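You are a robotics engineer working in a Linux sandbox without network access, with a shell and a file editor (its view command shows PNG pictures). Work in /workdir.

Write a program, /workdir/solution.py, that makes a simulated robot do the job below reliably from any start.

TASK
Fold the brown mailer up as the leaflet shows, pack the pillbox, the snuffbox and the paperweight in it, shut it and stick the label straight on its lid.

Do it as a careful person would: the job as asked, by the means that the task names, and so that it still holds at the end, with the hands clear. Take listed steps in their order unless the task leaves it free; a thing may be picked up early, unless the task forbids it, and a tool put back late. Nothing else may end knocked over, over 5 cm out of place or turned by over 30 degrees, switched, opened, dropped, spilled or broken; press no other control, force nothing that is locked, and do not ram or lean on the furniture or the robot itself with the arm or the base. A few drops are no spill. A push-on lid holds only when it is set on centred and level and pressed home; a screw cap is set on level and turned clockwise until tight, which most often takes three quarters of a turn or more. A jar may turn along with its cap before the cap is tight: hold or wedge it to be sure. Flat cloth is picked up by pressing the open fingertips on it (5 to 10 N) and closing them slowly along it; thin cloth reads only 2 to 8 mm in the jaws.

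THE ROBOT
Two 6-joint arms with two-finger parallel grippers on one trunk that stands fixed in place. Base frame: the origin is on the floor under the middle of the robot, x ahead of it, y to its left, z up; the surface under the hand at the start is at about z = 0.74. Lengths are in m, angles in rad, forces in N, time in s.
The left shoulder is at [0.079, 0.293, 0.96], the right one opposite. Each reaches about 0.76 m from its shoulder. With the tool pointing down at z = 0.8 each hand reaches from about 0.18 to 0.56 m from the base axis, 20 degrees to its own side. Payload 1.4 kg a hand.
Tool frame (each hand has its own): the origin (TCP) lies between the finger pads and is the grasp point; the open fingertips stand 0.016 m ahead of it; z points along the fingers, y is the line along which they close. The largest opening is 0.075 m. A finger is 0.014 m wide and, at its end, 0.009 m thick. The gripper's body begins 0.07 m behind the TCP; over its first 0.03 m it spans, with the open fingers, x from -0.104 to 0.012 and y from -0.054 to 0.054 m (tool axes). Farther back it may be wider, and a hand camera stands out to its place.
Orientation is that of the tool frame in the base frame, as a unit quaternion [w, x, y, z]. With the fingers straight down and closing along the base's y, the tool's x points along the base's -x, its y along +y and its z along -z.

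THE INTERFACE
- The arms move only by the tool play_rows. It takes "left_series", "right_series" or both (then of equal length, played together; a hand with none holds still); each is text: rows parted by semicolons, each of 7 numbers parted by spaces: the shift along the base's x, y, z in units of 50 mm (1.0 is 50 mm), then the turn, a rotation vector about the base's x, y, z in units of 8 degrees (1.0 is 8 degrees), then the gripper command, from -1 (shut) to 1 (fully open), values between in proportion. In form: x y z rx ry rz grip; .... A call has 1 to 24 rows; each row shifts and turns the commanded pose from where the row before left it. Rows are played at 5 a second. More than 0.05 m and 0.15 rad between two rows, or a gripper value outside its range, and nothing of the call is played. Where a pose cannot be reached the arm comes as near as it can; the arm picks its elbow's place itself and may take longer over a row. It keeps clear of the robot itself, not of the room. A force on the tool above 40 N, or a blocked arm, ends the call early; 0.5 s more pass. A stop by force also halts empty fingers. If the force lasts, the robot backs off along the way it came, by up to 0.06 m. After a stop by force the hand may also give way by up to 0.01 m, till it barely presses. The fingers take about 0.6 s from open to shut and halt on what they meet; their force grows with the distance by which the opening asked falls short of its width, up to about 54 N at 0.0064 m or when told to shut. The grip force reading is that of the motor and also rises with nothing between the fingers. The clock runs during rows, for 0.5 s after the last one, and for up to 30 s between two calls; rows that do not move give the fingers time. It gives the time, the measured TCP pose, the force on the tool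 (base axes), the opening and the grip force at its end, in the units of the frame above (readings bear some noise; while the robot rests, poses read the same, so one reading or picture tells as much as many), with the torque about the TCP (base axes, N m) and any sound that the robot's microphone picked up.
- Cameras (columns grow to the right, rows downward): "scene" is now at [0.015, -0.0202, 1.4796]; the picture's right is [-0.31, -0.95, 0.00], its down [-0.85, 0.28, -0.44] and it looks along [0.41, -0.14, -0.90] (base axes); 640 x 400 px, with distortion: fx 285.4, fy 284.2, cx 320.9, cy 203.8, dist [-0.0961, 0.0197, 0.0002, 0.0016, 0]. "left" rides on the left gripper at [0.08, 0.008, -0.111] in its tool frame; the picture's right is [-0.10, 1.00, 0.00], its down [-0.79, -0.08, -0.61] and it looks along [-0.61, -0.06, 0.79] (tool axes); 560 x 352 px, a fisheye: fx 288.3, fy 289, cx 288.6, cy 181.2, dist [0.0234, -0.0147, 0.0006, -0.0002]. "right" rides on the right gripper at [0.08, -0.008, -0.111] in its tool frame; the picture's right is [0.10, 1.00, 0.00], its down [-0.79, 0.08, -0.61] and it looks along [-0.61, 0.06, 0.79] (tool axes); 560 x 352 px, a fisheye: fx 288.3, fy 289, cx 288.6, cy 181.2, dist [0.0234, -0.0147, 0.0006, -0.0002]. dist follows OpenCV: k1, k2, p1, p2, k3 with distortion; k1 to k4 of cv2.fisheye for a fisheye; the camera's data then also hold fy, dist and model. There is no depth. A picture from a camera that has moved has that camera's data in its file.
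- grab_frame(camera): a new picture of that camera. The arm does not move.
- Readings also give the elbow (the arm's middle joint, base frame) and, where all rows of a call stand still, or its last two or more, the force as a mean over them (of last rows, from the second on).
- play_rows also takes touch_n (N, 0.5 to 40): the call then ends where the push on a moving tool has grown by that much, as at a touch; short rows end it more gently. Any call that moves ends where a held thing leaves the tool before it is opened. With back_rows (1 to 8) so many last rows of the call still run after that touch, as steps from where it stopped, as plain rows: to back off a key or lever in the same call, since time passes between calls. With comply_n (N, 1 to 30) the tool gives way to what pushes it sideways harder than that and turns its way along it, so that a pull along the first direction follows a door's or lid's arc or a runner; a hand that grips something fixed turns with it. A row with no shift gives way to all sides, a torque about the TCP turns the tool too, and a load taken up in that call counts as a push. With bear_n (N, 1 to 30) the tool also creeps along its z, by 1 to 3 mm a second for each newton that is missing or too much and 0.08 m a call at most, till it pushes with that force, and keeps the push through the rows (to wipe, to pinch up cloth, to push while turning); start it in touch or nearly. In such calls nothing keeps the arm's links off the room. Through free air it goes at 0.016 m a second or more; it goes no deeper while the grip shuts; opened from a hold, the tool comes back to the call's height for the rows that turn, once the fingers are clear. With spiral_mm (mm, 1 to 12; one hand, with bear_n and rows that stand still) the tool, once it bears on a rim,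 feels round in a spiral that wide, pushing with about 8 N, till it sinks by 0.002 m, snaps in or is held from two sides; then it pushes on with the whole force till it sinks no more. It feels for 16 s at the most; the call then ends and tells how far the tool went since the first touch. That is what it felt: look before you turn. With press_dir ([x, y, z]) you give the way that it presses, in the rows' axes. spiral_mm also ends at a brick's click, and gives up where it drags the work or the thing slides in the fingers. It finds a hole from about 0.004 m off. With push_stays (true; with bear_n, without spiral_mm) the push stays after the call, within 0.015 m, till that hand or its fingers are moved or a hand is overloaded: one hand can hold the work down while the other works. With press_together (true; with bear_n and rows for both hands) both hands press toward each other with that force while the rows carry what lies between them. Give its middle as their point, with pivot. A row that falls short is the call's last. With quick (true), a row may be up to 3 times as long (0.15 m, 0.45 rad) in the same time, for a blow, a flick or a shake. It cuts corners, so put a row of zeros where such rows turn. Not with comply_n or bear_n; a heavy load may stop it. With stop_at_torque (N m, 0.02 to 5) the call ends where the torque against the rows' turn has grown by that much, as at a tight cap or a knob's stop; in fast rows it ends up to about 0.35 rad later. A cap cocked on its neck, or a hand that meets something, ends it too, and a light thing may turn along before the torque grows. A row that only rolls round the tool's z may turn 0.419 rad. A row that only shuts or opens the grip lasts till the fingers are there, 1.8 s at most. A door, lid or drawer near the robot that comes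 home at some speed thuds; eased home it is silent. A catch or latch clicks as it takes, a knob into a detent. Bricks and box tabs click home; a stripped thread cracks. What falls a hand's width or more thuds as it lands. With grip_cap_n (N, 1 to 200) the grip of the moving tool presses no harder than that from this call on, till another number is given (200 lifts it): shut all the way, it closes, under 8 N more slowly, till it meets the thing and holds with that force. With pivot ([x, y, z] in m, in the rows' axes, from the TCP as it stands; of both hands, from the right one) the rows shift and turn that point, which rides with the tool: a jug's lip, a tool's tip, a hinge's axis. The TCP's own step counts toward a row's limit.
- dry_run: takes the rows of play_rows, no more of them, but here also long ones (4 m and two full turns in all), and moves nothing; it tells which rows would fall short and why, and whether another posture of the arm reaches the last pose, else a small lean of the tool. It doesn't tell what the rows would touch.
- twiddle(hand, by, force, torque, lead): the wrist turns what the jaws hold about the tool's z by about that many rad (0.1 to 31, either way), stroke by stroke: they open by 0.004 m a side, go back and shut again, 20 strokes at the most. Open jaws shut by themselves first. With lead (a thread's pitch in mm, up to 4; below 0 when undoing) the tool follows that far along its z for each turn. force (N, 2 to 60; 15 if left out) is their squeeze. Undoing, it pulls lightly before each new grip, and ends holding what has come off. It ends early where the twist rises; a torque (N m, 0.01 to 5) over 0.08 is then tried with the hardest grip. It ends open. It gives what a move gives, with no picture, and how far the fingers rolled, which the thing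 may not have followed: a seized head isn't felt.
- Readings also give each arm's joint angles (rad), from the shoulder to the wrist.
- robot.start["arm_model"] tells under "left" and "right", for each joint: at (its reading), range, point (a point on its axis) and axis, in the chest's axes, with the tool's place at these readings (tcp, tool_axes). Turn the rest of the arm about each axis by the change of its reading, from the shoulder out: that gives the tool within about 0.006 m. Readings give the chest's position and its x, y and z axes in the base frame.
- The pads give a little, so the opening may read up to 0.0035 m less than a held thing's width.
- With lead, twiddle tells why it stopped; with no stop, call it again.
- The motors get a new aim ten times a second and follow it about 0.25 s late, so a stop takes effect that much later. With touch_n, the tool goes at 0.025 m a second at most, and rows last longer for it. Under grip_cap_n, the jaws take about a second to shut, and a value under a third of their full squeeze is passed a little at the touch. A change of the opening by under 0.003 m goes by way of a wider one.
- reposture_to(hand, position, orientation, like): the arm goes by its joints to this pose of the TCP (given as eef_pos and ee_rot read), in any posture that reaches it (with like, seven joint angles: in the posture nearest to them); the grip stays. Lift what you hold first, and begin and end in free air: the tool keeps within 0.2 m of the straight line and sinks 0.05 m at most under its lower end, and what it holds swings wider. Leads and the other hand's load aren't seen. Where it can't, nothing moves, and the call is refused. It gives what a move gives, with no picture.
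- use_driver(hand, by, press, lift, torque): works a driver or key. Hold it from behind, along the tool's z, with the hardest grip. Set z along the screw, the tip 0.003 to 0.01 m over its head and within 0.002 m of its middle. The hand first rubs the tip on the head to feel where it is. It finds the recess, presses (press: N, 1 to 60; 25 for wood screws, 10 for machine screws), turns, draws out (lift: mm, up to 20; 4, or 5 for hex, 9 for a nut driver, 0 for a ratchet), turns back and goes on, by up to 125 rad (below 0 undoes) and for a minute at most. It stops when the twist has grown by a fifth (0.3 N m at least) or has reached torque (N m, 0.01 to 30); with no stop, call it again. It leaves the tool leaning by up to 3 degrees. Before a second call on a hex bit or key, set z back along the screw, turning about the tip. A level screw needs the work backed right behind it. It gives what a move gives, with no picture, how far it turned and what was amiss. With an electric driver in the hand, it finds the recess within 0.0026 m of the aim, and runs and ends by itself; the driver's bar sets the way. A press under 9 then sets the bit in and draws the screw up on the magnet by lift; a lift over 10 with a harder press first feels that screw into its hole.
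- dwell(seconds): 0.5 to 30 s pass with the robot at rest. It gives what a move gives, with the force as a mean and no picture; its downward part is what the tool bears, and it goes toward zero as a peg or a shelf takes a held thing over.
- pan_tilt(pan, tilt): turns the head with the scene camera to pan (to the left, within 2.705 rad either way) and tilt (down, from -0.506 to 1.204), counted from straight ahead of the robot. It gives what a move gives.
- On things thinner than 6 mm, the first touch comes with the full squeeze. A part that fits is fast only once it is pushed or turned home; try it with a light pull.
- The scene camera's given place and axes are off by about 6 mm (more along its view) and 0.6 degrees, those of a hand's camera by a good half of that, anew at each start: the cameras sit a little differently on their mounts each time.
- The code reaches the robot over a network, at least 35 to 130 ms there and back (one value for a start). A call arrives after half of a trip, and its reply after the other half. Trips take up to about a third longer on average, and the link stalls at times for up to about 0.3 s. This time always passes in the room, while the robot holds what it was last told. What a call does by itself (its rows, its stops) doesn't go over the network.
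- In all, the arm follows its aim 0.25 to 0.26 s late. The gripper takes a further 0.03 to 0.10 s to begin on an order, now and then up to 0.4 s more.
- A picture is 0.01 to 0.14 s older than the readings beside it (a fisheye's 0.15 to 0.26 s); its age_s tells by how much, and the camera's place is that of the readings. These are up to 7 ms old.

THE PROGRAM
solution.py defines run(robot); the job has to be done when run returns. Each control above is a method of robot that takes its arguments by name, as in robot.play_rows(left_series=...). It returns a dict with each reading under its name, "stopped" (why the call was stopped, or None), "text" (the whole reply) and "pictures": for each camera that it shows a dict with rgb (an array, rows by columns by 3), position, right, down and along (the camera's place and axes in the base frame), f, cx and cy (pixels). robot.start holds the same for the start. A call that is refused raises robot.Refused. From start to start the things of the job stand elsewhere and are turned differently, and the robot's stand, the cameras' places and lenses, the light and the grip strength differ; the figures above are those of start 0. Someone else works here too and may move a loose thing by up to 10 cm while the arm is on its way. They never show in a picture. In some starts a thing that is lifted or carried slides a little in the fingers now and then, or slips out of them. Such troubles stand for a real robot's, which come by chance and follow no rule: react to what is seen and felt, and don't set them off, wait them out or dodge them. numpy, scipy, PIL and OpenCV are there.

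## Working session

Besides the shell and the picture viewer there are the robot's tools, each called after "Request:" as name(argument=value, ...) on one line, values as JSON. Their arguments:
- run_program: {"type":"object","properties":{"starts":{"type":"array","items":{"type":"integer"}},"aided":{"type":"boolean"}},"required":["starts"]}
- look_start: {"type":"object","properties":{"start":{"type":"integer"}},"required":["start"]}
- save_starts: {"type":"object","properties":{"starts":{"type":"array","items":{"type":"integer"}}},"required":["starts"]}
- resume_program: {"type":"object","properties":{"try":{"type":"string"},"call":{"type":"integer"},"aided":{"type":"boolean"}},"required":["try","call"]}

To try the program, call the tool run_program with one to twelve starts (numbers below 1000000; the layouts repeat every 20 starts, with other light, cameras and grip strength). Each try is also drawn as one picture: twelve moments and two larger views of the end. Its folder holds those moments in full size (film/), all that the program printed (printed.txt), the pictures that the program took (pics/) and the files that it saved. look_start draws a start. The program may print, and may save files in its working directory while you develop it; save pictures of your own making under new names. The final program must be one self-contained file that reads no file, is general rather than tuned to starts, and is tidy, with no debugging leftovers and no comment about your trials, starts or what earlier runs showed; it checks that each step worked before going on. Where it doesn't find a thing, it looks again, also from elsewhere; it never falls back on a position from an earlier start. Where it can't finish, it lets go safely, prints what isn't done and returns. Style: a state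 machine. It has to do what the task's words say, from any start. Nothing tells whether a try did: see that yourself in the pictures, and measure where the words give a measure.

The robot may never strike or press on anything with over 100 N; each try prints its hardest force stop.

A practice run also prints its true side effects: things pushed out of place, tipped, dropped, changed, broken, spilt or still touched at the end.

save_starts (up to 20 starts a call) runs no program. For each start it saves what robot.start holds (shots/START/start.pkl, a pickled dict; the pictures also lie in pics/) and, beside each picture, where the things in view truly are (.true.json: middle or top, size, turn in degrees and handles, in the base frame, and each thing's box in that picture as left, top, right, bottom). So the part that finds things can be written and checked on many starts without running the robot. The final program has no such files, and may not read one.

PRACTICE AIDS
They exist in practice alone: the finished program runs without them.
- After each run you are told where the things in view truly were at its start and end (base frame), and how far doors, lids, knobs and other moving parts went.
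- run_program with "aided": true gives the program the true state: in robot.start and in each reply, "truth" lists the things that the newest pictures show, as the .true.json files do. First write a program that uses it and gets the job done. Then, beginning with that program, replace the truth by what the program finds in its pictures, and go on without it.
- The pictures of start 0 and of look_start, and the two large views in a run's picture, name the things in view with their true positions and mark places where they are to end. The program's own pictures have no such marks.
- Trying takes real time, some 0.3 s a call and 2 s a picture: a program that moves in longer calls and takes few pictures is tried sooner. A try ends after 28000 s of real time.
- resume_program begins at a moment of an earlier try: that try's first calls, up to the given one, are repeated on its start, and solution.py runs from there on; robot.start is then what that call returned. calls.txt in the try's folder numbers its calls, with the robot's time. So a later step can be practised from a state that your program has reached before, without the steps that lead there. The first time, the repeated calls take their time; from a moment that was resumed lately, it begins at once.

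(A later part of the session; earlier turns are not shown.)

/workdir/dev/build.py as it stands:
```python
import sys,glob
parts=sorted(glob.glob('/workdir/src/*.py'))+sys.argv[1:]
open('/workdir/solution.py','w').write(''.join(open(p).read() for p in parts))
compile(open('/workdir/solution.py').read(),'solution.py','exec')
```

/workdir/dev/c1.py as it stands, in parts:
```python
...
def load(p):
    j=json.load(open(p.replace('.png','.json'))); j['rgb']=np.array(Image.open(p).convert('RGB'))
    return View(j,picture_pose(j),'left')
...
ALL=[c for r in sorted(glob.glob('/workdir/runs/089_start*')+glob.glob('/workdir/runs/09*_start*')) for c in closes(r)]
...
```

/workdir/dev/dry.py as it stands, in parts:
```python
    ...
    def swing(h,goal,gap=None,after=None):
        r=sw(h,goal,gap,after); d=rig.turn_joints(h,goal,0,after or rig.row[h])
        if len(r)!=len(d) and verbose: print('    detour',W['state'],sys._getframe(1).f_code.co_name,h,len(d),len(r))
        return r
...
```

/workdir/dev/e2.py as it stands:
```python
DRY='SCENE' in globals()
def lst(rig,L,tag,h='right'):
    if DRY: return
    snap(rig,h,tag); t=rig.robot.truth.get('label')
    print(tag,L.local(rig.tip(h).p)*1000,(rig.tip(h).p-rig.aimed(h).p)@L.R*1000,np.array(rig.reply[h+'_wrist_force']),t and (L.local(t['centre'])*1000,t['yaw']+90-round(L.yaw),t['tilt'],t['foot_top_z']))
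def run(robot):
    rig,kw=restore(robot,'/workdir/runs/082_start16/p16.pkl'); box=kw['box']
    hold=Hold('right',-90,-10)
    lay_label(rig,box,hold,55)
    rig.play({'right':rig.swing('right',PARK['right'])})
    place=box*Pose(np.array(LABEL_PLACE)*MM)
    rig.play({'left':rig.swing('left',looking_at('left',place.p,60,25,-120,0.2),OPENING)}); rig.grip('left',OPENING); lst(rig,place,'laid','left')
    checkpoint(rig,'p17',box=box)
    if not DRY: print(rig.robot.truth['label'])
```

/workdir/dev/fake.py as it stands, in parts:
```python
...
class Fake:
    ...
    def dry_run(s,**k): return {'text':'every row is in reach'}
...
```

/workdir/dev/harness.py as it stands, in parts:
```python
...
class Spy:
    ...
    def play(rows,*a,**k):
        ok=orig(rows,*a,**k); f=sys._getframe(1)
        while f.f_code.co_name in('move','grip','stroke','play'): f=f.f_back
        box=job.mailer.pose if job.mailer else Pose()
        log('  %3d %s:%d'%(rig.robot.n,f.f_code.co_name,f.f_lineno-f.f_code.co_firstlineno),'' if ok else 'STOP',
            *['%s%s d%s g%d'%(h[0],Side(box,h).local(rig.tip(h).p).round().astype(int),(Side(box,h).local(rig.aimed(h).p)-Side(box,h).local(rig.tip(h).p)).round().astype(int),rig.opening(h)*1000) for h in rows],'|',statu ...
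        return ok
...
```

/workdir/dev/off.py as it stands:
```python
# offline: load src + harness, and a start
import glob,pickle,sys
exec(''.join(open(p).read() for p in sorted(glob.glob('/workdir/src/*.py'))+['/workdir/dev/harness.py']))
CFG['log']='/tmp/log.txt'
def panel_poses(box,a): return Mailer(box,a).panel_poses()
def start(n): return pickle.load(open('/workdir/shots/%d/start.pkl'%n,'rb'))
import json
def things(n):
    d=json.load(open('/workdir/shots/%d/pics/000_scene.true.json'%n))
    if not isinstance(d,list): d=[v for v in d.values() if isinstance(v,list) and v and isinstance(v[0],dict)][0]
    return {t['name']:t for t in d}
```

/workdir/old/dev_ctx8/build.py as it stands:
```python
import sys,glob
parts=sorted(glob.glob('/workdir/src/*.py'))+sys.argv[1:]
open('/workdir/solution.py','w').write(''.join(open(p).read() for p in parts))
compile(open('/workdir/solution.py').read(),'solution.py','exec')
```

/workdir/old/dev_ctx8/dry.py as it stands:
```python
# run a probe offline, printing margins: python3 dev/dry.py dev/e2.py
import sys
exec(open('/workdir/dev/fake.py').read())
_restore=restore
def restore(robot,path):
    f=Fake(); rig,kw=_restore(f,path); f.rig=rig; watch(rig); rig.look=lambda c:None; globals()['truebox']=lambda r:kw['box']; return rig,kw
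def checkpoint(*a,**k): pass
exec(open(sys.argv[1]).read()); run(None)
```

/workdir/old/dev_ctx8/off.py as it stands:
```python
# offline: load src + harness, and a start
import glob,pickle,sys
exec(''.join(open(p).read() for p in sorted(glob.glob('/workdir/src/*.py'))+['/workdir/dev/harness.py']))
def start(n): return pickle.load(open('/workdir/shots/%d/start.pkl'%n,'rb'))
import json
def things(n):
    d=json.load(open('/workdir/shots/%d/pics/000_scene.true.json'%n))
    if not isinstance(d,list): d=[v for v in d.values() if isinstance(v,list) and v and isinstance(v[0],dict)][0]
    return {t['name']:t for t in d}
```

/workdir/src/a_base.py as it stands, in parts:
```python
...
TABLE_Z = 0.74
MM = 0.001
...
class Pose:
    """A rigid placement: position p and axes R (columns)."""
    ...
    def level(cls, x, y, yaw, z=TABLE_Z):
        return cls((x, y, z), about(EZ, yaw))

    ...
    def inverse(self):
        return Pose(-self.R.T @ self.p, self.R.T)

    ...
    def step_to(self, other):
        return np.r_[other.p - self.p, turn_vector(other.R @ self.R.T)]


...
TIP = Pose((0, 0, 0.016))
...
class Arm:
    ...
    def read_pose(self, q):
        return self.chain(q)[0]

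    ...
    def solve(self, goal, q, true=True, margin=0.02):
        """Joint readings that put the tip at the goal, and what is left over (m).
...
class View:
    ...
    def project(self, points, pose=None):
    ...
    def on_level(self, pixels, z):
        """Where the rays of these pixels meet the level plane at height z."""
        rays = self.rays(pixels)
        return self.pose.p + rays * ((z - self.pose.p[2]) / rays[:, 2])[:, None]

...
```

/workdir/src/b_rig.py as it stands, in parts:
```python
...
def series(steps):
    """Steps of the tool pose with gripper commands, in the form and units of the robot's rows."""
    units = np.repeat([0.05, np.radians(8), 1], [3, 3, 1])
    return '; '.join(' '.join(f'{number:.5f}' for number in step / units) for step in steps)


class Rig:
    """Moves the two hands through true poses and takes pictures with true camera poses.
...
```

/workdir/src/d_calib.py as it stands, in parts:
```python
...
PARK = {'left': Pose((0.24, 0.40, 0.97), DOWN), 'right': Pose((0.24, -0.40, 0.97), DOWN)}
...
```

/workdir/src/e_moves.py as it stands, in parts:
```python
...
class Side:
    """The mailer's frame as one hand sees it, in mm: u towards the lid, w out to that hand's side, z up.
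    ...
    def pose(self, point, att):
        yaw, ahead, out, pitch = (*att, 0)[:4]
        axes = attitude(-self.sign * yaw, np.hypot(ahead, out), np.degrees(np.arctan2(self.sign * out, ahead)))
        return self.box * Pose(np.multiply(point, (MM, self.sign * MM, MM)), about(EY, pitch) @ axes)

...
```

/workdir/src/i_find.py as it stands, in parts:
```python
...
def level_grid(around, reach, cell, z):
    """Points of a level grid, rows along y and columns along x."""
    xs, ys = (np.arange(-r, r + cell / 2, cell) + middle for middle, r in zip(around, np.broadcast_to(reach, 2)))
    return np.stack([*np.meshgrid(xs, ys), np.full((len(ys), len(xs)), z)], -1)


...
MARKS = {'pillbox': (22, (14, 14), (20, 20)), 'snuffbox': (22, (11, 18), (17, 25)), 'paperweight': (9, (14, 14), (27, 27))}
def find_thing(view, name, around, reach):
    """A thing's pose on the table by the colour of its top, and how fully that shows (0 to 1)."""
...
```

View /workdir/v/a.png

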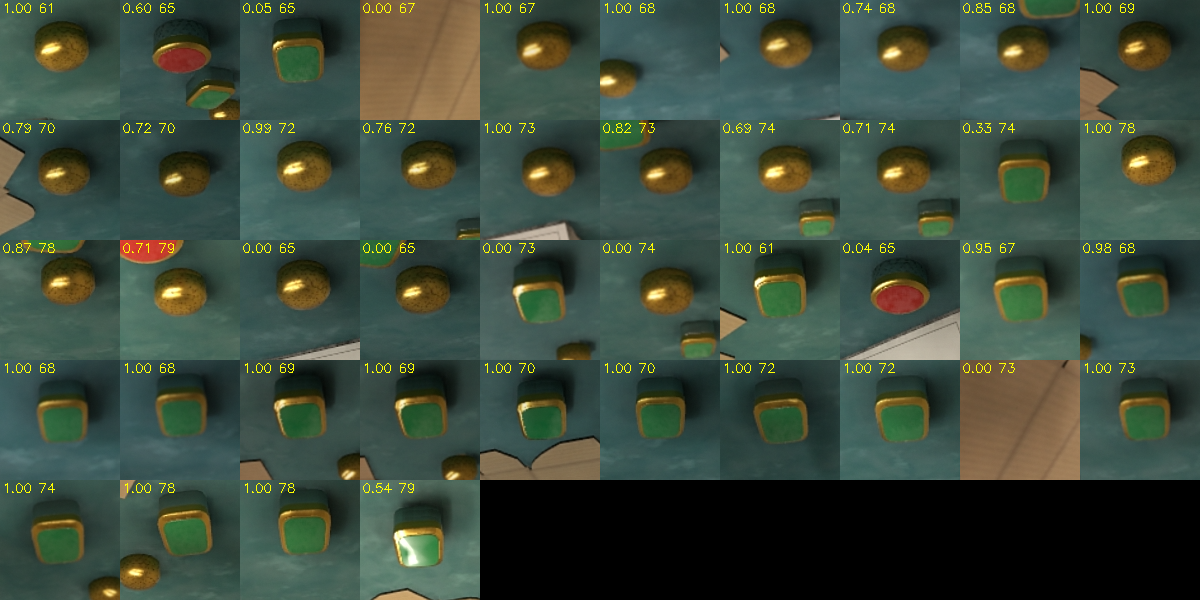

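```bash
cd /workdir; cat > dev/c2.py <<'EOF'
__name__='x'
exec(open('/workdir/dev/c1.py').read())
_bm=best_match; EV=[]
def best_match(e,*a,**k):
    r=_bm(e,*a,**k); EV[:]=[e,r]; return r
ims=[]; seen=set()
for name,p,spot in ALL:
    st=p.split('/')[3][-2:]
    if st in('65','67') or (spot is None and st in seen): continue
    if spot is None: seen.add(st)
    v=load(p); c=v.on_level([[285,110]],TABLE_Z+0.022)[0,:2]
    P,s=find_thing(v,name,c,0.12)
    if 0.4<s<0.9 or spot is None:
        g=level_grid(c,0.12,0.001,TABLE_Z+MARKS[name][0]*MM); px=np.float32(v.project(g))
        im=cv2.remap(v.rgb,px[...,0],px[...,1],cv2.INTER_LINEAR); e=np.uint8(EV[0])
        im[(e-cv2.erode(e,np.ones((3,3))))>0]=(255,0,255); cv2.circle(im,(EV[1][2],EV[1][1]),14,(0,255,255),1); cv2.circle(im,(EV[1][2],EV[1][1]),27,(0,255,255),1)
        cv2.putText(im,'%.2f %s'%(s,st),(2,12),0,0.42,(255,255,0),1); ims.append(im)
while len(ims)%5: ims.append(ims[0]*0)
Image.fromarray(np.vstack([np.hstack(ims[k:k+5]) for k in range(0,len(ims),5)])).save('v/a.png')
EOF
python3 dev/c2.py
```

```text
/workdir/runs/089_start60 6 0
/workdir/runs/089_start65 7 6
/workdir/runs/089_start74 7 6
```

View /workdir/v/a.png

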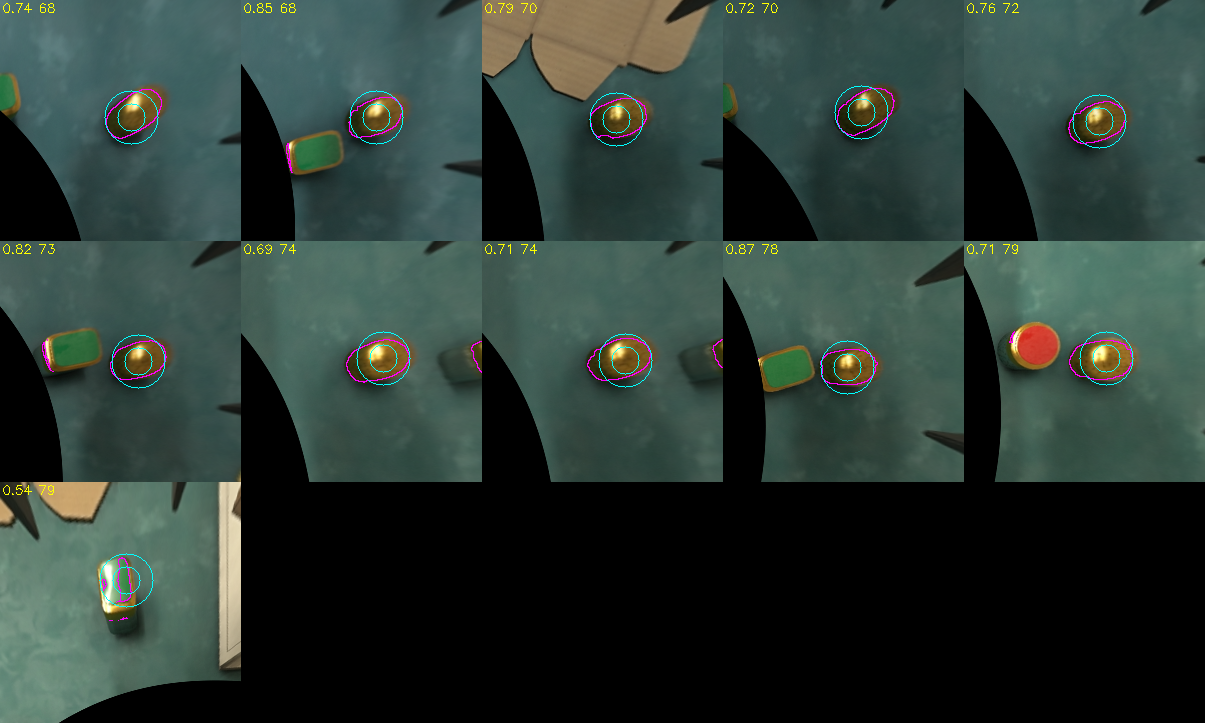

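```bash
cd /workdir; grep -h "out of reach" runs/089_*/log.txt | cut -c1-420 | awk '{k=$0; gsub(/[0-9.]+/,"N",k); if(!(k in s)){s[k]=1; print}}' | head -12; cat dev/w1.py; cat dev/dry.py | head -50
```

```text
   [call 96] None ["left hand out of reach, approached as far as the arm can: row 1 (row 1: the arm can't take that pose from this posture; short by 0.0 m and 0.192 rad)"]
   [call 454] None ["right hand out of reach, approached as far as the arm can: row 2 (row 2: the arm would meet the robot's body; short by 0.012 m and 0.035 rad)"]
   [call 466] None ['right hand out of reach, approached as far as the arm can: row 12 (row 12: the arm would meet the other arm; short by 0.003 m and 0.0 rad)']
   [call 512] None ['right hand out of reach, approached as far as the arm can: row 24 (row 24: joint 4 at its end (1 is at the shoulder); short by 0.014 m and 0.07 rad)']
   [call 533] stopped in row 1 (left hand): the arm was blocked (hand on something outside); the commanded pose is now the measured one ['left hand out of reach, approached as far as the arm can: row 1 (row 1: the arm would meet the other arm; short by 0.009 m and 0.017 rad)', 'right hand out of reach, approached as far as the arm can: row 1 (row 1: the arm would meet the other arm; short by 0.012 m and 0.035 rad)', 
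   [call 494] stopped in row 4 (right hand): the held thing left the tool; the commanded pose is now the measured one ["right hand out of reach, approached as far as the arm can: row 4 (row 4: the arm would meet the robot's body; short by 0.005 m and 0.052 rad)", 'stopped in row 4 (right hand): the held thing left the tool; the commanded pose is now the measured one']
exec(open('/workdir/dev/fake.py').read())
def sleg(side,lid,tuck,behind,ahead,push,lean,yaw=90):
    S=Straddle(side,91,lid,tuck)
    rear,front=S.edge.point(S.lid,-behind,CARD/2),S.edge.point(S.tuck,ahead,CARD/2)
    u,_,z=rear-front; gap,pitch=np.hypot(u,z),min(np.degrees(np.arctan2(-z,u)),10)
    lever=gap/2*(sind(pitch)*EZ-cosd(pitch)*EX)
    return Leg(side.pose(front-lever,(yaw,0,lean,pitch)),gap*MM,side.wrench((push[0],0,push[1]))),pitch
def marg(h,box,lean,tuck=134):
    side=Side(box,h); q=None; out=[]
    for lid,t,push in ((0,50,(0,0)),(6,tuck,(1.5,-7)),(30,tuck,(-2,-5)),(50,tuck,(-1,-5)),(63,tuck,(0,-5)),(69,tuck,(0,-5)),(76,62,(0,-5)),(90,-10,(0,-10))):
        leg,p=sleg(side,lid,t,27,30,push,lean)
        q,miss=ARMS[h].solve(leg.pose,ARMS[h].home if q is None else q,true=False)
        tip,P,A=ARMS[h].chain(q); c=q+np.c_[np.cross(A,tip.p-P),A]@leg.push/JOINT_STIFFNESS
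        lim=ARMS[h].limits; mm=np.minimum(c-lim[:,0],lim[:,1]-c); b=blockm(h,c,leg.gap)
        tab=min(T.apply(p_.v)[:,2].min() for n,T,p_ in hand_pieces(leg.pose,leg.gap))*1000-740
        out.append('%3dj%d/%3d%s'%(np.degrees(mm.min()),mm.argmin()+1,min(b[0],99),b[1][0])+('!' if miss>1e-3 else ' '))
    return ' '.join(out)
if __name__=='__main__':
  print(np.degrees(ARMS['right'].limits))
  for box in ((0.398,0.037,-2),(0.389,0.03,2),(0.382,0.005,2),(0.42,0,0),(0.42,-0.04,0),(0.40,0,15),(0.415,0,30),(0.39,0,30),(0.42,0,15)):
    for lean in (42,30,20):
        print(box,lean,marg('right',Pose.level(*box),lean))
# whole job offline on a layout: python3 dev/dry.py N [middle] ; prints tight margins
import sys
exec(open('/workdir/dev/fake.py').read())
CFG['snap']=False
def dry(n,middle=None,verbose=True,state='find_label',stop=None,every=3,prep=None):
    T=things(n); f=Fake(); f.start=start(n); job=Job(f); rig=f.rig=job.rig; JOB[0]=job; rig.look=lambda *a,**k:None
    m=T['brown mailer']; W=dict(m=Mailer(Pose.level(*m['centre'][:2],m['yaw']+90)),spots={k:Pose.level(*T[k]['centre'][:2],T[k]['yaw']) for k in THINGS},
        label=Pose.level(*T['label']['centre'][:2],T['label']['yaw']+90,LABEL_Z),held=None)
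    job.mailer=W['m']; job.label=W['label']; G=globals(); saved={k:G[k] for k in('slide_box','drag_blank','drag_box','carry','pick')}
    for k in('slide_box','drag_blank','drag_box'):
        def w(rig,box,goal,*a,k=k): saved[k](rig,box,goal,*a); W['m']=Mailer(goal,W['m'].angles)
        G[k]=w
    def pick_(rig,spot,grasp):
        W['held']=min(W['spots'],key=lambda k:np.linalg.norm(W['spots'][k].p-spot)); W['g']=grasp; G['holds']=lambda *a:True
        if verbose: print('  pick',W['held'],spot*1000,grasp)
        return saved['pick'](rig,spot,grasp)
    def carry_(rig,grasp,way):
        r=saved['carry'](rig,grasp,way); p=(way[-1]*Pose((0,0,-0.006))).p; s=W['spots'][W['held']]
        W['spots'][W['held']]=Pose.level(*p[:2],s.yaw+np.degrees(np.arctan2(-way[-1].R[0,1],way[-1].R[1,1]))-W['g'].yaw); return r
    G['pick'],G['carry']=pick_,carry_
    class E(Eyes):
        def survey(s,mailer,expected,fixed): W['m']=W['m'].folded(expected); s.watch(mailer.pose); return W['m']
        def label_on_lid(s,box): return Pose()
    class V: pass
    G['find_thing']=lambda v,n,*a:(W['spots'][n],1); G['find_label']=lambda *a:(W['label'],1); G['fit_label']=lambda v,l:(l,1)
    sw=rig.swing
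    def swing(h,goal,gap=None,after=None):
        r=sw(h,goal,gap,after); d=rig.turn_joints(h,goal,0,after or rig.row[h])
        if len(r)!=len(d) and verbose: print('    detour',W['state'],sys._getframe(1).f_code.co_name,h,len(d),len(r))
        return r
    rig.swing=swing
    job.eyes=E(rig); orig=rig.play; out=[]; seen=set(); low={h:[] for h in HANDS}; feeder=W['label']*Pose((0.0453,0,-0.0375))
    def play(rows,*a,**k):
        N=max(len(r) for r in rows.values()); R={h:(rows[h]+[rows[h][-1]]*N)[:N] if h in rows else [rig.row[h]]*N for h in HANDS}; M={}
        fr=sys._getframe(1)
        while fr.f_code.co_name in('move','grip','stroke','play'): fr=fr.f_back
        name=fr.f_code.co_name; tag='%s/%s:%d'%(W['state'],name,fr.f_lineno-fr.f_code.co_firstlineno)
        def note(k,v,w=''):
            if k not in M or v<M[k][0]: M[k]=(v,w)
        sc=Scene(W['m'].pose,W['m'].angles)
        for i in sorted(set(list(range(0,N,every))+[N-1])):
            C={}
            for h in HANDS:
                r=R[h][i]; tip,P,A=rig.arms[h].chain(r.joints); d=np.c_[np.cross(A,tip.p-P),A]@r.push/JOINT_STIFFNESS; C[h]=r.joints+d/max(1,np.abs(d).max()/MOST_LEAD)
            for h in rows:
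                r=R[h][i]; lim=rig.arms[h].limits; mm=np.minimum(C[h]-lim[:,0],lim[:,1]-C[h]); note(h[0]+'.lim',np.degrees(mm.min())*2+12*(mm.argmin()==5),'j%d'%(mm.argmin()+1)); note(h[0]+'.block',*blockm(h,C[h],r.gap))
                pose=rig.arms[h].true_pose(r.joints); pcs=hand_pieces(pose,r.gap); P=np.vstack([T_.apply(p.pts) for _,T_,p in pcs]); L=links(h,r.joints)
                low[h].append((tag,P[P[:,2]<0.83],W['m'].pose))
                note(h[0]+'.table',min(T_.apply(p.v)[:,2].min() for n_,T_,p in pcs if n_ not in('tip','finger'))*1000-740)
                if name!='take_label': note(h[0]+'.feeder',min((np.abs(feeder.local(P))-(.06,.059,.0375)).max(axis=1).min(),((np.abs(feeder.local(L[:,:3]))-(.06,.059,.0375)).max(axis=1)-L[:,3]).min())*1000)
```

```bash
cd /workdir; for s in 72 60; do echo "#### $s"; grep -n "close_lid\|wedge_tuck\|out of reach" runs/089_start$s/log.txt | grep -A14 -m1 "wedge_tuck" | cut -c1-330; done; cat dev/geo.py | head -70
```

```text
#### 72
418:  463 wedge_tuck:12  r[ 71   6 186] d[ 1 -1  1] g53 | F=89 B=85 lid=1 tuck=46 Lw=86 Rw=85 | (395.9 35.3 1.0)
419:  464 wedge_tuck:13  r[ 41   8 128] d[-16  -3   3] g31 | F=89 B=85 lid=6 tuck=136 Lw=86 Rw=85 | (395.8 35.3 1.0)
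420:  465 close_lid:13  r[-18   9  82] d[ 7 -4 11] g32 | F=89 B=91 lid=54 tuck=137 Lw=88 Rw=88 | (394.0 33.9 0.6)
421:   [call 466] stopped in row 4 (right hand): the held thing left the tool; the commanded pose is now the measured one ["right hand out of reach, approached as far as the arm can: row 4 (row 4: the arm would meet the robot's body; short by 0.004 m and 0.07 rad)", 'stopped in row 4 (right hand): the held thing left the tool; t
422:   [call 469] None ["right hand out of reach, approached as far as the arm can: row 2 (row 2: the arm would meet the robot's body; short by 0.03 m and 0.07 rad)"]
423:  469 close_lid:17 STOP r[-22   4  78] d[  1   1 -11] g31 | F=91 B=91 lid=61 tuck=137 Lw=88 Rw=88 | (398.0 37.1 -2.4)
424:  469 close_lid:17 STOP r[-22   4  78] d[  1   1 -11] g31 | F=91 B=91 lid=61 tuck=137 Lw=88 Rw=88 | (398.0 37.1 -2.4)
425:   [call 470] None ["right hand out of reach, approached as far as the arm can: row 1 (row 1: the arm would meet the robot's body; short by 0.014 m and 0.052 rad)"]
426:  470 close_lid:20 STOP r[-22   4  78] d[  1   1 -11] g32 | F=91 B=91 lid=62 tuck=137 Lw=88 Rw=88 | (398.0 37.1 -2.4)
427:   [call 471] None ["right hand out of reach, approached as far as the arm can: row 1 (row 1: the arm would meet the robot's body; short by 0.017 m and 0.07 rad)"]
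428:  471 close_lid:20 STOP r[-22   4  78] d[  1   1 -11] g32 | F=91 B=91 lid=62 tuck=137 Lw=88 Rw=88 | (398.0 37.1 -2.4)
429:  472 close_lid:21  r[-36   9  88] d[-12  -4 -31] g43 | F=91 B=91 lid=65 tuck=80 Lw=88 Rw=88 | (395.0 34.7 -3.7)
430:  474 close_lid:26  r[-22 -13 171] d[-25  18 -54] g43 | F=91 B=91 lid=38 tuck=80 Lw=87 Rw=87 | (395.0 35.7 -4.0)
436:   [call 481] None ['right hand out of reach, approached as far as the arm can: row 12 (row 12: the arm would meet the other arm; short by 0.007 m and 0.0 rad)']
437:  481 wedge_tuck:12 STOP r[  7 -14 197] d[-20  19 -60] g49 | F=91 B=91 lid=38 tuck=80 Lw=87 Rw=87 | (394.7 35.7 -4.0)
#### 60
424:  448 wedge_tuck:12  r[ 69   4 188] d[ 0  1 -1] g53 | F=89 B=86 lid=1 tuck=46 Lw=86 Rw=85 | (386.3 2.6 -0.8)
425:  449 wedge_tuck:13  r[ 39   5 128] d[-13   0   4] g31 | F=89 B=86 lid=5 tuck=137 Lw=86 Rw=85 | (386.3 2.6 -0.8)
426:  450 close_lid:13  r[-18   8  85] d[ 7 -3  9] g32 | F=89 B=91 lid=52 tuck=138 Lw=88 Rw=88 | (383.2 0.1 -1.4)
428:   [call 454] None ["right hand out of reach, approached as far as the arm can: row 2 (row 2: the arm would meet the robot's body; short by 0.012 m and 0.035 rad)"]
429:  454 close_lid:17 STOP r[-23   3  76] d[ 1  2 -9] g31 | F=91 B=91 lid=61 tuck=140 Lw=88 Rw=88 | (386.0 3.1 -4.3)
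430:  454 close_lid:17 STOP r[-23   3  76] d[ 1  2 -9] g31 | F=91 B=91 lid=61 tuck=140 Lw=88 Rw=88 | (386.0 3.1 -4.3)
431:   [call 455] None ["right hand out of reach, approached as far as the arm can: row 1 (row 1: the arm would meet the robot's body; short by 0.018 m and 0.07 rad)"]
432:  455 close_lid:20 STOP r[-22   4  76] d[ 0  1 -9] g31 | F=91 B=91 lid=61 tuck=140 Lw=88 Rw=88 | (386.0 3.1 -4.3)
433:   [call 456] None ["right hand out of reach, approached as far as the arm can: row 1 (row 1: the arm would meet the robot's body; short by 0.019 m and 0.07 rad)"]
434:  456 close_lid:20 STOP r[-22   4  76] d[ 0  1 -9] g31 | F=91 B=91 lid=61 tuck=140 Lw=88 Rw=88 | (386.0 3.1 -4.3)
435:  457 close_lid:21  r[-33   6  82] d[-15  -1 -25] g43 | F=91 B=91 lid=67 tuck=89 Lw=88 Rw=88 | (382.7 -0.8 -5.1)
436:  459 close_lid:26  r[-23 -11 157] d[-24  16 -40] g43 | F=91 B=91 lid=41 tuck=82 Lw=87 Rw=87 | (384.8 2.6 -6.3)
442:   [call 466] None ['right hand out of reach, approached as far as the arm can: row 12 (row 12: the arm would meet the other arm; short by 0.003 m and 0.0 rad)']
443:  466 wedge_tuck:12 STOP r[  4 -10 177] d[-21  15 -43] g48 | F=91 B=91 lid=49 tuck=82 Lw=88 Rw=88 | (384.7 2.2 -6.2)
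444:   [call 467] None ['right hand out of reach, approached as far as the arm can: row 4 (row 4: the arm would meet the other arm; short by 0.007 m and 0.07 rad)']
# offline geometry: hands, arms, box, clearances, drawing
exec(open('/workdir/dev/off.py').read())
from scipy.spatial import ConvexHull
S0=start(16); ARMS={h:Arm(h,S0) for h in HANDS}
def boxpts(x,y,z): return np.array([(a,b,c) for a in x for b in y for c in z],float)
def cyl(cx,r,z0,z1): return np.array([(cx+r*np.cos(a),r*np.sin(a),z) for a in np.arange(8)*np.pi/4 for z in (z0,z1)])
class Piece:
    def __init__(s,pts,step=9):
        s.v=np.array(pts)*MM; h=ConvexHull(s.v); s.eq=np.unique(h.equations.round(6),axis=0); s.tri=h.simplices; s.n=h.equations[:,:3]
        P=[]
        for t in s.tri:
            for a,b in ((0,1),(1,2),(2,0)):
                A,B=s.v[t[a]],s.v[t[b]]; k=int(np.linalg.norm(B-A)/(step*MM))+1
                P+=list(A+(B-A)*np.linspace(0,1,k+1)[:,None])
        P=np.array(P); _,i=np.unique((P/(step*MM*0.8)).round(),axis=0,return_index=True); s.pts=np.vstack([P[i],s.v])
    def sdf(s,P): return (P@s.eq[:,:3].T+s.eq[:,3]).max(axis=1)
_f1=np.vstack([boxpts((-6,6),(0,7),(0,)),boxpts((-22,7),(0,8),(-21,))]); _f2=np.vstack([boxpts((-22,7),(0,8),(-21,)),boxpts((-72,11),(0,28),(-80,-86))])
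FING={s:[Piece(f*(1,s,1),6 if f is _f1 else 9) for f in (_f1,_f2)] for s in (1,-1)}
BODY={'body':Piece(boxpts((-104,12),(-54,54),(-86,-116)),12),'motor':Piece(cyl(-44,33,-116,-170),14),'cam':Piece(boxpts((62,98),(-22,22),(-108,-146)),12),'stalk':Piece(boxpts((-15,65),(-8,8),(-130,-146)),14)}
def hand_pieces(pose,gap):
    out=[(n,pose,p) for n,p in BODY.items()]
    for s in (1,-1):
        for k,p in enumerate(FING[s]): out.append((('tip','finger')[k],pose*Pose((0,s*gap/2,0)),p))
    return out
def links(hand,q):
    _,P,A=ARMS[hand].chain(q); out=[]
    for a,b,r in ((1,2,.042),(2,3,.038),(3,4,.038),(4,5,.035)):
        for t in np.linspace(0,1,7 if a<3 else 3): out.append(np.r_[P[a]+(P[b]-P[a])*t,r])
    d=A[4]*np.sign(A[4]@(P[4]-P[5]))
    out+=[np.r_[P[4]+d*t,0.036] for t in (0.025,0.05)]
    return np.array(out)
def _grid(o):
    c=(o[:,:2]*1000).astype(np.float32); lo,hi=c.min(0),c.max(0)
    G=[(u,v) for u in np.arange(lo[0]+3,hi[0],7) for v in np.arange(lo[1]+3,hi[1],7) if cv2.pointPolygonTest(c,(float(u),float(v)),False)>0]
    for a,b in zip(c,np.roll(c,1,0)): G+=list(a+(b-a)*np.linspace(0,1,int(np.linalg.norm(b-a)/4)+1,endpoint=False)[:,None])
    return np.c_[G,[1.4]*len(G)]*MM
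GRID={n:_grid(p.outline) for n,p in PANELS.items()}
class Scene:
    def __init__(s,box,angles):
        s.box,s.angles=box,angles; s.poses=panel_poses(box,angles)
        s.pts=np.vstack([s.poses[n].apply(g) for n,g in GRID.items()]); s.own=np.concatenate([[n]*len(g) for n,g in GRID.items()])
        s.up=s.pts[:,2]>TABLE_Z+0.004
def block_d(P): return np.maximum(P[:,0]-0.15,P[:,2]-0.84)
def clear(hand,pose,gap,scene,touch=(),q=None,other=None):
    "dict of clearances in mm; touch = panels the tips may touch"
    out={}
    q,miss=ARMS[hand].solve(pose,ARMS[hand].home if q is None else q,true=False)
    lim=ARMS[hand].limits; out['reach']=(-miss*1000-5 if miss>1e-3 else np.degrees(np.minimum(q-lim[:,0],lim[:,1]-q).min()),'j%d'%(np.minimum(q-lim[:,0],lim[:,1]-q).argmin()+1))
    pcs=hand_pieces(pose,gap); L=links(hand,q)
    P,own=scene.pts[scene.up],scene.own[scene.up]; free=~np.isin(own,list(touch)); best=(99,'')
    for n,T,p in pcs:
        sel=free if n=='tip' else slice(None)
        if len(P[sel]):
            d=p.sdf(T.local(P[sel]))*1000-1.4
            if n=='finger': d=d+np.where(free,0,4)
            i=d.argmin(); best=min(best,(d[i],n+'/'+own[sel][i]))
    if len(P):
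        d=(np.linalg.norm(P[::3,None]-L[:,:3],axis=2)-L[:,3]).min()*1000; best=min(best,(d,'link'))
    out['card']=best
    out['table']=min(((T.apply(p.v)[:,2].min()-TABLE_Z)*1000,n) for n,T,p in pcs if n not in('tip','finger'))
    out['block']=min(min((block_d(T.apply(p.pts)).min()*1000-12,n) for n,T,p in pcs),((block_d(L[7:,:3])-L[7:,3]).min()*1000-12,'link'))
    if other is not None:
        oh,opose,ogap,oq=other; opcs=hand_pieces(opose,ogap); OL=links(oh,oq); OP=np.vstack([T.apply(p.pts) for n,T,p in opcs]); MP=np.vstack([T.apply(p.pts) for n,T,p in pcs])
        b=min((p.sdf(T.local(OP)).min()*1000,n) for n,T,p in pcs)
        b=min(b,((np.linalg.norm(L[:,None,:3]-OL[:,:3],axis=2)-L[:,None,3]-OL[:,3]).min()*1000,'links'))
        b=min(b,((np.linalg.norm(OP[::2,None]-L[:,:3],axis=2)-L[:,3]).min()*1000,'link'),((np.linalg.norm(MP[::2,None]-OL[:,:3],axis=2)-OL[:,3]).min()*1000,'olink'))
        out['other']=(b[0]-15,b[1])
    return out,q
def fmt(c): return ' '.join('%s %d(%s)'%(k,v[0],v[1]) for k,v in c.items())
def draw(scene,hands,az,el,size=420,scale=850,centre=None):
```

```bash
cd /workdir; python3 dev/w1.py 2>&1 | tail -28; grep -n "def blockm" -A12 dev/*.py | head -30; python3 -c "
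import pickle,numpy as np
np.set_printoptions(precision=3,suppress=True)
s=pickle.load(open('shots/0/start.pkl','rb')); m=s['arm_model']['right']
print(np.array(m['point'])+s['chest position']); print(np.array(m['axis'])); print(m['at'])"
```

```text
 [-118.  118.]]
(0.398, 0.037, -2) 42  31j4/ 99f   44j4/ 99l   60j3/ 99b   40j3/ 65b   32j3/ 42b   30j3/ 33l   44j3/ 72b   58j5/ 99f 
(0.398, 0.037, -2) 30   9j4/ 99l   28j4/ 99l   62j4/ 99b   49j3/ 68b   40j3/ 46b   37j3/ 34l   54j3/ 74b   59j4/ 99f 
(0.398, 0.037, -2) 20   1j4/ 99l!  12j4/ 99l   50j4/ 99b   59j3/ 75b   49j3/ 46m   46j3/ 32l   64j3/ 78b   48j4/ 99f 
(0.389, 0.03, 2) 42  27j4/ 99f   41j4/ 99l   59j3/ 99b   37j3/ 57b   29j3/ 33b   26j3/ 25b   41j3/ 63b   56j5/ 98f 
(0.389, 0.03, 2) 30   8j4/ 99l   27j4/ 99l   61j4/ 99b   46j3/ 57b   35j3/ 35b   32j3/ 27b   50j3/ 63b   58j4/ 99f 
(0.389, 0.03, 2) 20   1j4/ 99l!  13j4/ 99l   51j4/ 99b   54j3/ 62b   43j3/ 38l   40j3/ 24l   59j3/ 65b   48j4/ 99f 
(0.382, 0.005, 2) 42  28j4/ 99f   42j4/ 99l   54j3/ 99b   32j3/ 53b   23j3/ 26b   20j3/ 18b   36j3/ 56b   53j3/ 91f 
(0.382, 0.005, 2) 30  13j4/ 99f   29j4/ 99b   63j4/ 99b   40j3/ 50b   29j3/ 27b   26j3/ 20b   44j3/ 56b   60j4/ 96f 
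(0.382, 0.005, 2) 20   1j4/ 99l   18j4/ 99b   53j4/ 99b   48j3/ 54b   37j3/ 33b   34j3/ 17l   53j3/ 58b   50j4/ 99f 
(0.42, 0, 0) 42  21j4/ 99l   37j4/ 99l   60j5/ 99b   38j3/ 86b   29j3/ 55l   26j3/ 33l   42j3/ 93b   54j5/ 99f 
(0.42, 0, 0) 30   1j4/ 99l   23j4/ 99l   60j4/ 99b   45j3/ 88b   35j3/ 65b   31j3/ 44l   51j3/ 94b   56j4/ 99f 
(0.42, 0, 0) 20   1j4/ 99l!   8j4/ 99l   50j4/ 99b   53j3/ 93b   42j3/ 64l   38j3/ 47l   59j3/ 97b   46j4/ 99f 
(0.42, -0.04, 0) 42  20j4/ 99l   35j4/ 99l   57j3/ 99b   33j3/ 86b   22j3/ 57l   20j3/ 35l   37j3/ 93b   52j5/ 99f 
(0.42, -0.04, 0) 30   5j4/ 99l   24j4/ 99l   60j4/ 99b   39j3/ 87b   27j3/ 64b   24j3/ 45l   44j3/ 93b   56j4/ 99f 
(0.42, -0.04, 0) 20   1j4/ 99l   14j4/ 99l   52j4/ 99b   46j3/ 92b   34j3/ 65l   30j3/ 48l   51j3/ 97b   48j4/ 99f 
(0.4, 0, 15) 42   1j4/ 99l   21j4/ 99l   48j6/ 99b   38j3/ 73b   26j3/ 49b   22j3/ 41b   43j3/ 80b   49j6/ 99f 
(0.4, 0, 15) 30   1j4/ 99l   12j4/ 99l   51j6/ 99b   41j3/ 66b   28j3/ 43b   24j3/ 35b   47j3/ 72b   49j4/ 99b 
(0.4, 0, 15) 20   1j4/ 99l!   4j4/ 99l   49j4/ 99b   46j3/ 63b   32j3/ 42b   28j3/ 35b   52j3/ 68b   43j4/ 99b 
(0.415, 0, 30) 42   1j4/ 99l!   3j4/ 99l!  26j6/ 99b   26j6/ 99b   26j6/ 78l   27j6/ 62l   25j6/ 99b   25j6/ 99b 
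(0.415, 0, 30) 30   1j4/ 99l!   3j4/ 99l!  32j6/ 99b   32j6/ 89b   32j6/ 67b   27j3/ 57l   32j6/ 94b   31j6/ 99b 
(0.415, 0, 30) 20   1j4/ 99l!   3j4/ 99l!  36j6/ 99b   37j6/ 79b   32j3/ 58b   27j3/ 50l   37j6/ 84b   34j4/ 99b 
(0.39, 0, 30) 42   1j4/ 99l!   4j4/ 99l   28j6/ 99b   29j6/ 80b   29j6/ 58b   25j3/ 50l   28j6/ 83b   27j6/ 99b 
(0.39, 0, 30) 30   1j4/ 99b!   4j4/ 99l   34j6/ 99b   34j6/ 64b   27j3/ 43b   22j3/ 35b   35j6/ 70b   33j6/ 99b 
(0.39, 0, 30) 20   1j4/ 99b!   4j4/ 99b   38j6/ 99b   39j6/ 54b   28j3/ 34b   23j3/ 27b   39j6/ 60b   38j4/ 99b 
(0.42, 0, 15) 42   1j4/ 99l   14j4/ 99l   46j6/ 99b   42j3/ 93b   30j3/ 67l   26j3/ 42l   48j3/ 99b   47j6/ 99f 
(0.42, 0, 15) 30   1j4/ 99l!   3j4/ 99l   49j6/ 99b   45j3/ 85b   31j3/ 62b   27j3/ 44l   51j6/ 92b   46j4/ 99b 
(0.42, 0, 15) 20   1j4/ 99l!   3j4/ 99l   47j4/ 99b   49j3/ 83b   35j3/ 61b   31j3/ 49l   55j6/ 88b   40j4/ 99b 
dev/fake.py:19:def blockm(hand,q,gap):
dev/fake.py-20-    pose=ARMS[hand].read_pose(q); L=links(hand,q)
dev/fake.py-21-    return min(min((block_d(T.apply(p.pts)).min()*1000-20,n) for n,T,p in hand_pieces(pose,gap)),((block_d(L[7:,:3])-L[7:,3]).min()*1000-20,'link'))
dev/fake.py-22-SCENE=[None]; TOUCH=[()]
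dev/fake.py-23-def watch(rig,every=2):
dev/fake.py-24-    "print worst margins of each play"
dev/fake.py-25-    orig=rig.play
dev/fake.py-26-    def play(rows,**k):
dev/fake.py-27-        n=max(len(r) for r in rows.values()); R={h:(rows[h]+[rows[h][-1]]*n)[:n] if h in rows else [rig.row[h]]*n for h in HANDS}
dev/fake.py-28-        W={}
dev/fake.py-29-        def note(k,v,i):
dev/fake.py-30-            if k not in W or v[0]<W[k][0]: W[k]=(v[0],'%s@%d/%d'%(v[1],i,n))
dev/fake.py-31-        for i in sorted(set(list(range(0,n,every))+[n-1])):
[[ 0.06  -0.3    0.919]
 [ 0.079 -0.293  0.96 ]
 [ 0.079 -0.293  0.96 ]
 [ 0.163 -0.261  1.208]
 [ 0.399 -0.174  1.195]
 [ 0.436 -0.16   1.121]
 [ 0.399 -0.173  1.085]]
[[ 0.     0.     1.   ]
 [-0.348  0.937  0.   ]
 [ 0.     0.     0.   ]
 [-0.348  0.937  0.   ]
 [-0.348  0.937  0.   ]
 [-0.937 -0.348  0.001]
 [-0.002  0.004 -1.   ]]
[0.35587, 0.34941, 0.0, 1.5146, 1.2781, 1.56678, 0.35744]
```

```bash
cd /workdir; cat > dev/p1.py <<'EOF'

def run(robot):
    rig=Rig(robot); arm=rig.arms['right']; rng=np.random.default_rng(int(abs(robot.start['left_eef_pos'][0])*1e6)%1000); out=[]
    rig.play({'left':rig.swing('left',PARK['left'])})
    def pose_of(x,y,yaw,lean,pitch,u=-20,z=66,hy=90): return Side(Pose.level(x,y,yaw),'right').pose((u,5,z),(hy,0,lean,pitch))
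    rig.play({'right':rig.swing('right',pose_of(0.41,0,0,42,-35,0,120),0.03)})
    for k in range(420):
        a=(rng.uniform(0.35,0.44),rng.uniform(-0.06,0.06),rng.uniform(-8,12),rng.uniform(15,50),rng.uniform(-78,-48),-20,rng.uniform(50,85),rng.uniform(75,105))
        q,miss=arm.solve(pose_of(*a),rig.row['right'].joints,true=False)
        if miss>1e-3: continue
        here,there=(arm.read_pose(j)*TIP.inverse() for j in (rig.command['right'],q))
        t=robot.dry_run(right_series=series([np.r_[here.step_to(there),-0.2]]))['text']
        out.append((a,q,t))
    pickle.dump(out,open('probe.pkl','wb'))
    print(len(out),sum('short' in t for _,_,t in out))
EOF
python3 dev/build.py dev/harness.py dev/p1.py
```

```text
(no output)
```

Request:
run_program(starts=[60,72], aided=true)

```text
start 60: the program ran to its end; ended at 45 s after 380 calls; force stops 0; side effects: none; picture: runs/090_start60/film.png
truly, at the start (base frame, m): brown mailer middle [0.33, -0.073, 0.741], turned -83.0 degrees; pillbox middle [0.241, 0.11, 0.751], turned -53.0 degrees; brown mailer inside top [0.333, -0.073, 0.743], turned -83.0 degrees; snuffbox middle [0.573, 0.23, 0.751], turned 42.0 degrees; paperweight middle [0.346, 0.192, 0.751], turned 153.0 degrees; label middle [0.425, -0.435, 0.815], turned -109.0 degrees; brown mailer right outer wall middle [0.344, -0.198, 0.741], turned to -0.0 degrees (shut 90.0, open 0.0); brown mailer right wall top middle [0.348, -0.229, 0.741], turned to -0.0 degrees (shut 90.0, open 0.0); brown mailer right inner wall middle [0.351, -0.259, 0.741], turned to -0.0 degrees (shut 90.0, open 0.0); brown mailer right front ear middle [0.266, -0.199, 0.741], turned to -0.0 degrees (shut 90.0, open 0.0); brown mailer right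 back ear middle [0.42, -0.181, 0.741], turned to 0.0 degrees (shut 90.0, open 0.0); brown mailer front wall middle [0.251, -0.082, 0.742], turned to 0.0 degrees (shut 90.0, open 0.0); brown mailer back wall middle [0.408, -0.064, 0.741], turned to 0.0 degrees (shut 90.0, open 0.0); brown mailer right lid wing middle [0.498, -0.161, 0.742], turned to 0.0 degrees (shut 90.0, open 0.0); brown mailer lid middle [0.485, -0.055, 0.742], turned to 0.0 degrees (shut 90.0, open 0.0); brown mailer left outer wall middle [0.315, 0.052, 0.741], turned to -0.0 degrees (shut 90.0, open 0.0)
truly, at the end (base frame, m): brown mailer middle [0.33, -0.073, 0.741], turned -83.0 degrees; pillbox middle [0.241, 0.11, 0.751], turned -53.0 degrees; brown mailer inside top [0.333, -0.073, 0.743], turned -83.0 degrees; snuffbox middle [0.573, 0.23, 0.751], turned 42.0 degrees; paperweight middle [0.346, 0.192, 0.751], turned 153.0 degrees; label middle [0.425, -0.435, 0.815], turned -109.0 degrees; brown mailer back wall middle [0.408, -0.064, 0.741], turned to 0.0 degrees (shut 90.0, open 0.0); brown mailer left back ear middle [0.393, 0.052, 0.741], turned to 0.0 degrees (shut 90.0, open 0.0); brown mailer lid middle [0.485, -0.055, 0.742], turned to 0.0 degrees (shut 90.0, open 0.0); brown mailer left lid wing middle [0.473, 0.051, 0.742], turned to 0.0 degrees (shut 90.0, open 0.0); brown mailer left outer wall middle [0.315, 0.052, 0.741], turned to -0.0 degrees (shut 90.0, open 0.0); brown mailer left wall top middle [0.311, 0.083, 0.741], turned to -0.0 degrees (shut 90.0, open 0.0); brown mailer tuck flap middle [0.558, -0.046, 0.742], turned to 0.0 degrees (shut 90.0, open 0.0); brown mailer left inner wall middle [0.308, 0.113, 0.742], turned to 0.0 degrees (shut 90.0, open 0.0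); brown mailer right back ear middle [0.42, -0.181, 0.741], turned to 0.0 degrees (shut 90.0, open 0.0); brown mailer front wall middle [0.251, -0.082, 0.742], turned to 0.0 degrees (shut 90.0, open 0.0)
truly, parts that move: brown mailer right outer wall turns from 90 (shut) to 0 (open) degrees: -0 at the start, -0 to -0 on the way, -0 at the end; brown mailer right wall top turns from 90 (shut) to 0 (open) degrees: -0 at the start, -0 to -0 on the way, -0 at the end; brown mailer right inner wall turns from 90 (shut) to 0 (open) degrees: -0 at the start, -0 to -0 on the way, -0 at the end; brown mailer right front ear turns from 90 (shut) to 0 (open) degrees: -0 at the start, -0 to -0 on the way, -0 at the end; brown mailer right back ear turns from 90 (shut) to 0 (open) degrees: 0 at the start, 0 to 0 on the way, 0 at the end; brown mailer front wall turns from 90 (shut) to 0 (open) degrees: 0 at the start, 0 to 0 on the way, 0 at the end; brown mailer back wall turns from 90 (shut) to 0 (open) degrees: 0 at the start, 0 to 0 on the way, 0 at the end; brown mailer right lid wing turns from 90 (shut) to 0 (open) degrees: 0 at the start, 0 to 0 on the way, 0 at the end
378 63

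start 72: the program ran to its end; ended at 23 s after 368 calls; force stops 0; side effects: none; picture: runs/090_start72/film.png
truly, at the start (base frame, m): brown mailer middle [0.285, 0.063, 0.741], turned -117.0 degrees; pillbox middle [0.279, 0.43, 0.751], turned 85.0 degrees; brown mailer inside top [0.289, 0.061, 0.743], turned -117.0 degrees; snuffbox middle [0.295, 0.307, 0.751], turned -13.0 degrees; paperweight middle [0.383, 0.391, 0.751], turned -144.0 degrees; label middle [0.251, -0.25, 0.815], turned -125.0 degrees; label feeder middle [0.288, -0.276, 0.777], turned -125.0 degrees; brown mailer left front ear middle [0.27, 0.203, 0.741], turned to -0.0 degrees (shut 90.0, open 0.0); brown mailer left inner wall middle [0.37, 0.23, 0.741], turned to -0.0 degrees (shut 90.0, open 0.0); brown mailer left wall top middle [0.357, 0.203, 0.741], turned to -0.0 degrees (shut 90.0, open 0.0); brown mailer left outer wall middle [0.343, 0.175, 0.741], turned to -0.0 degrees (shut 90.0, open 0.0); brown mailer front wall middle [0.215, 0.099, 0.741], turned to 0.0 degrees (shut 90.0, open 0.0); brown mailer left back ear middle [0.408, 0.132, 0.741], turned to 0.0 degrees (shut 90.0, open 0.0); brown mailer right lid wing middle [0.376, -0.103, 0.741], turned to 0.0 degrees (shut 90.0, open 0.0); brown mailer back wall middle [0.356, 0.027, 0.741], turned to -0.0 degrees (shut 90.0, open 0.0); brown mailer right inner wall middle [0.2, -0.103, 0.741], turned to 0.0 degrees (shut 90.0, open 0.0)
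truly, at the end (base frame, m): brown mailer middle [0.285, 0.063, 0.741], turned -117.0 degrees; pillbox middle [0.279, 0.43, 0.751], turned 85.0 degrees; brown mailer inside top [0.289, 0.061, 0.743], turned -117.0 degrees; snuffbox middle [0.295, 0.307, 0.751], turned -13.0 degrees; paperweight middle [0.383, 0.391, 0.751], turned -144.0 degrees; label middle [0.251, -0.25, 0.815], turned -125.0 degrees; brown mailer lid middle [0.425, -0.008, 0.741], turned to -0.0 degrees (shut 90.0, open 0.0); brown mailer back wall middle [0.356, 0.027, 0.741], turned to -0.0 degrees (shut 90.0, open 0.0); brown mailer right lid wing middle [0.376, -0.103, 0.741], turned to 0.0 degrees (shut 90.0, open 0.0); brown mailer tuck flap middle [0.49, -0.042, 0.741], turned to -0.0 degrees (shut 90.0, open 0.0); brown mailer right back ear middle [0.301, -0.076, 0.741], turned to 0.0 degrees (shut 90.0, open 0.0); brown mailer left lid wing middle [0.474, 0.087, 0.741], turned to 0.0 degrees (shut 90.0, open 0.0); brown mailer left back ear middle [0.408, 0.132, 0.741], turned to 0.0 degrees (shut 90.0, open 0.0); brown mailer right outer wall middle [0.228, -0.049, 0.741], turned to -0.0 degrees (shut 90.0, open 0.0); brown mailer right wall top middle [0.214, -0.076, 0.741], turned to -0.0 degrees (shut 90.0, open 0.0); brown mailer left outer wall middle [0.343, 0.175, 0.741], turned to -0.0 degrees (shut 90.0, open 0.0)
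truly, parts that move: brown mailer left front ear turns from 90 (shut) to 0 (open) degrees: -0 at the start, -0 to -0 on the way, -0 at the end; brown mailer left inner wall turns from 90 (shut) to 0 (open) degrees: -0 at the start, -0 to -0 on the way, -0 at the end; brown mailer left wall top turns from 90 (shut) to 0 (open) degrees: -0 at the start, -0 to -0 on the way, -0 at the end; brown mailer left outer wall turns from 90 (shut) to 0 (open) degrees: -0 at the start, -0 to -0 on the way, -0 at the end; brown mailer front wall turns from 90 (shut) to 0 (open) degrees: 0 at the start, 0 to 0 on the way, 0 at the end; brown mailer left back ear turns from 90 (shut) to 0 (open) degrees: 0 at the start, 0 to 0 on the way, 0 at the end; brown mailer right lid wing turns from 90 (shut) to 0 (open) degrees: 0 at the start, 0 to 0 on the way, 0 at the end; brown mailer back wall turns from 90 (shut) to 0 (open) degrees: -0 at the start, -0 to -0 on the way, -0 at the end
366 68
```

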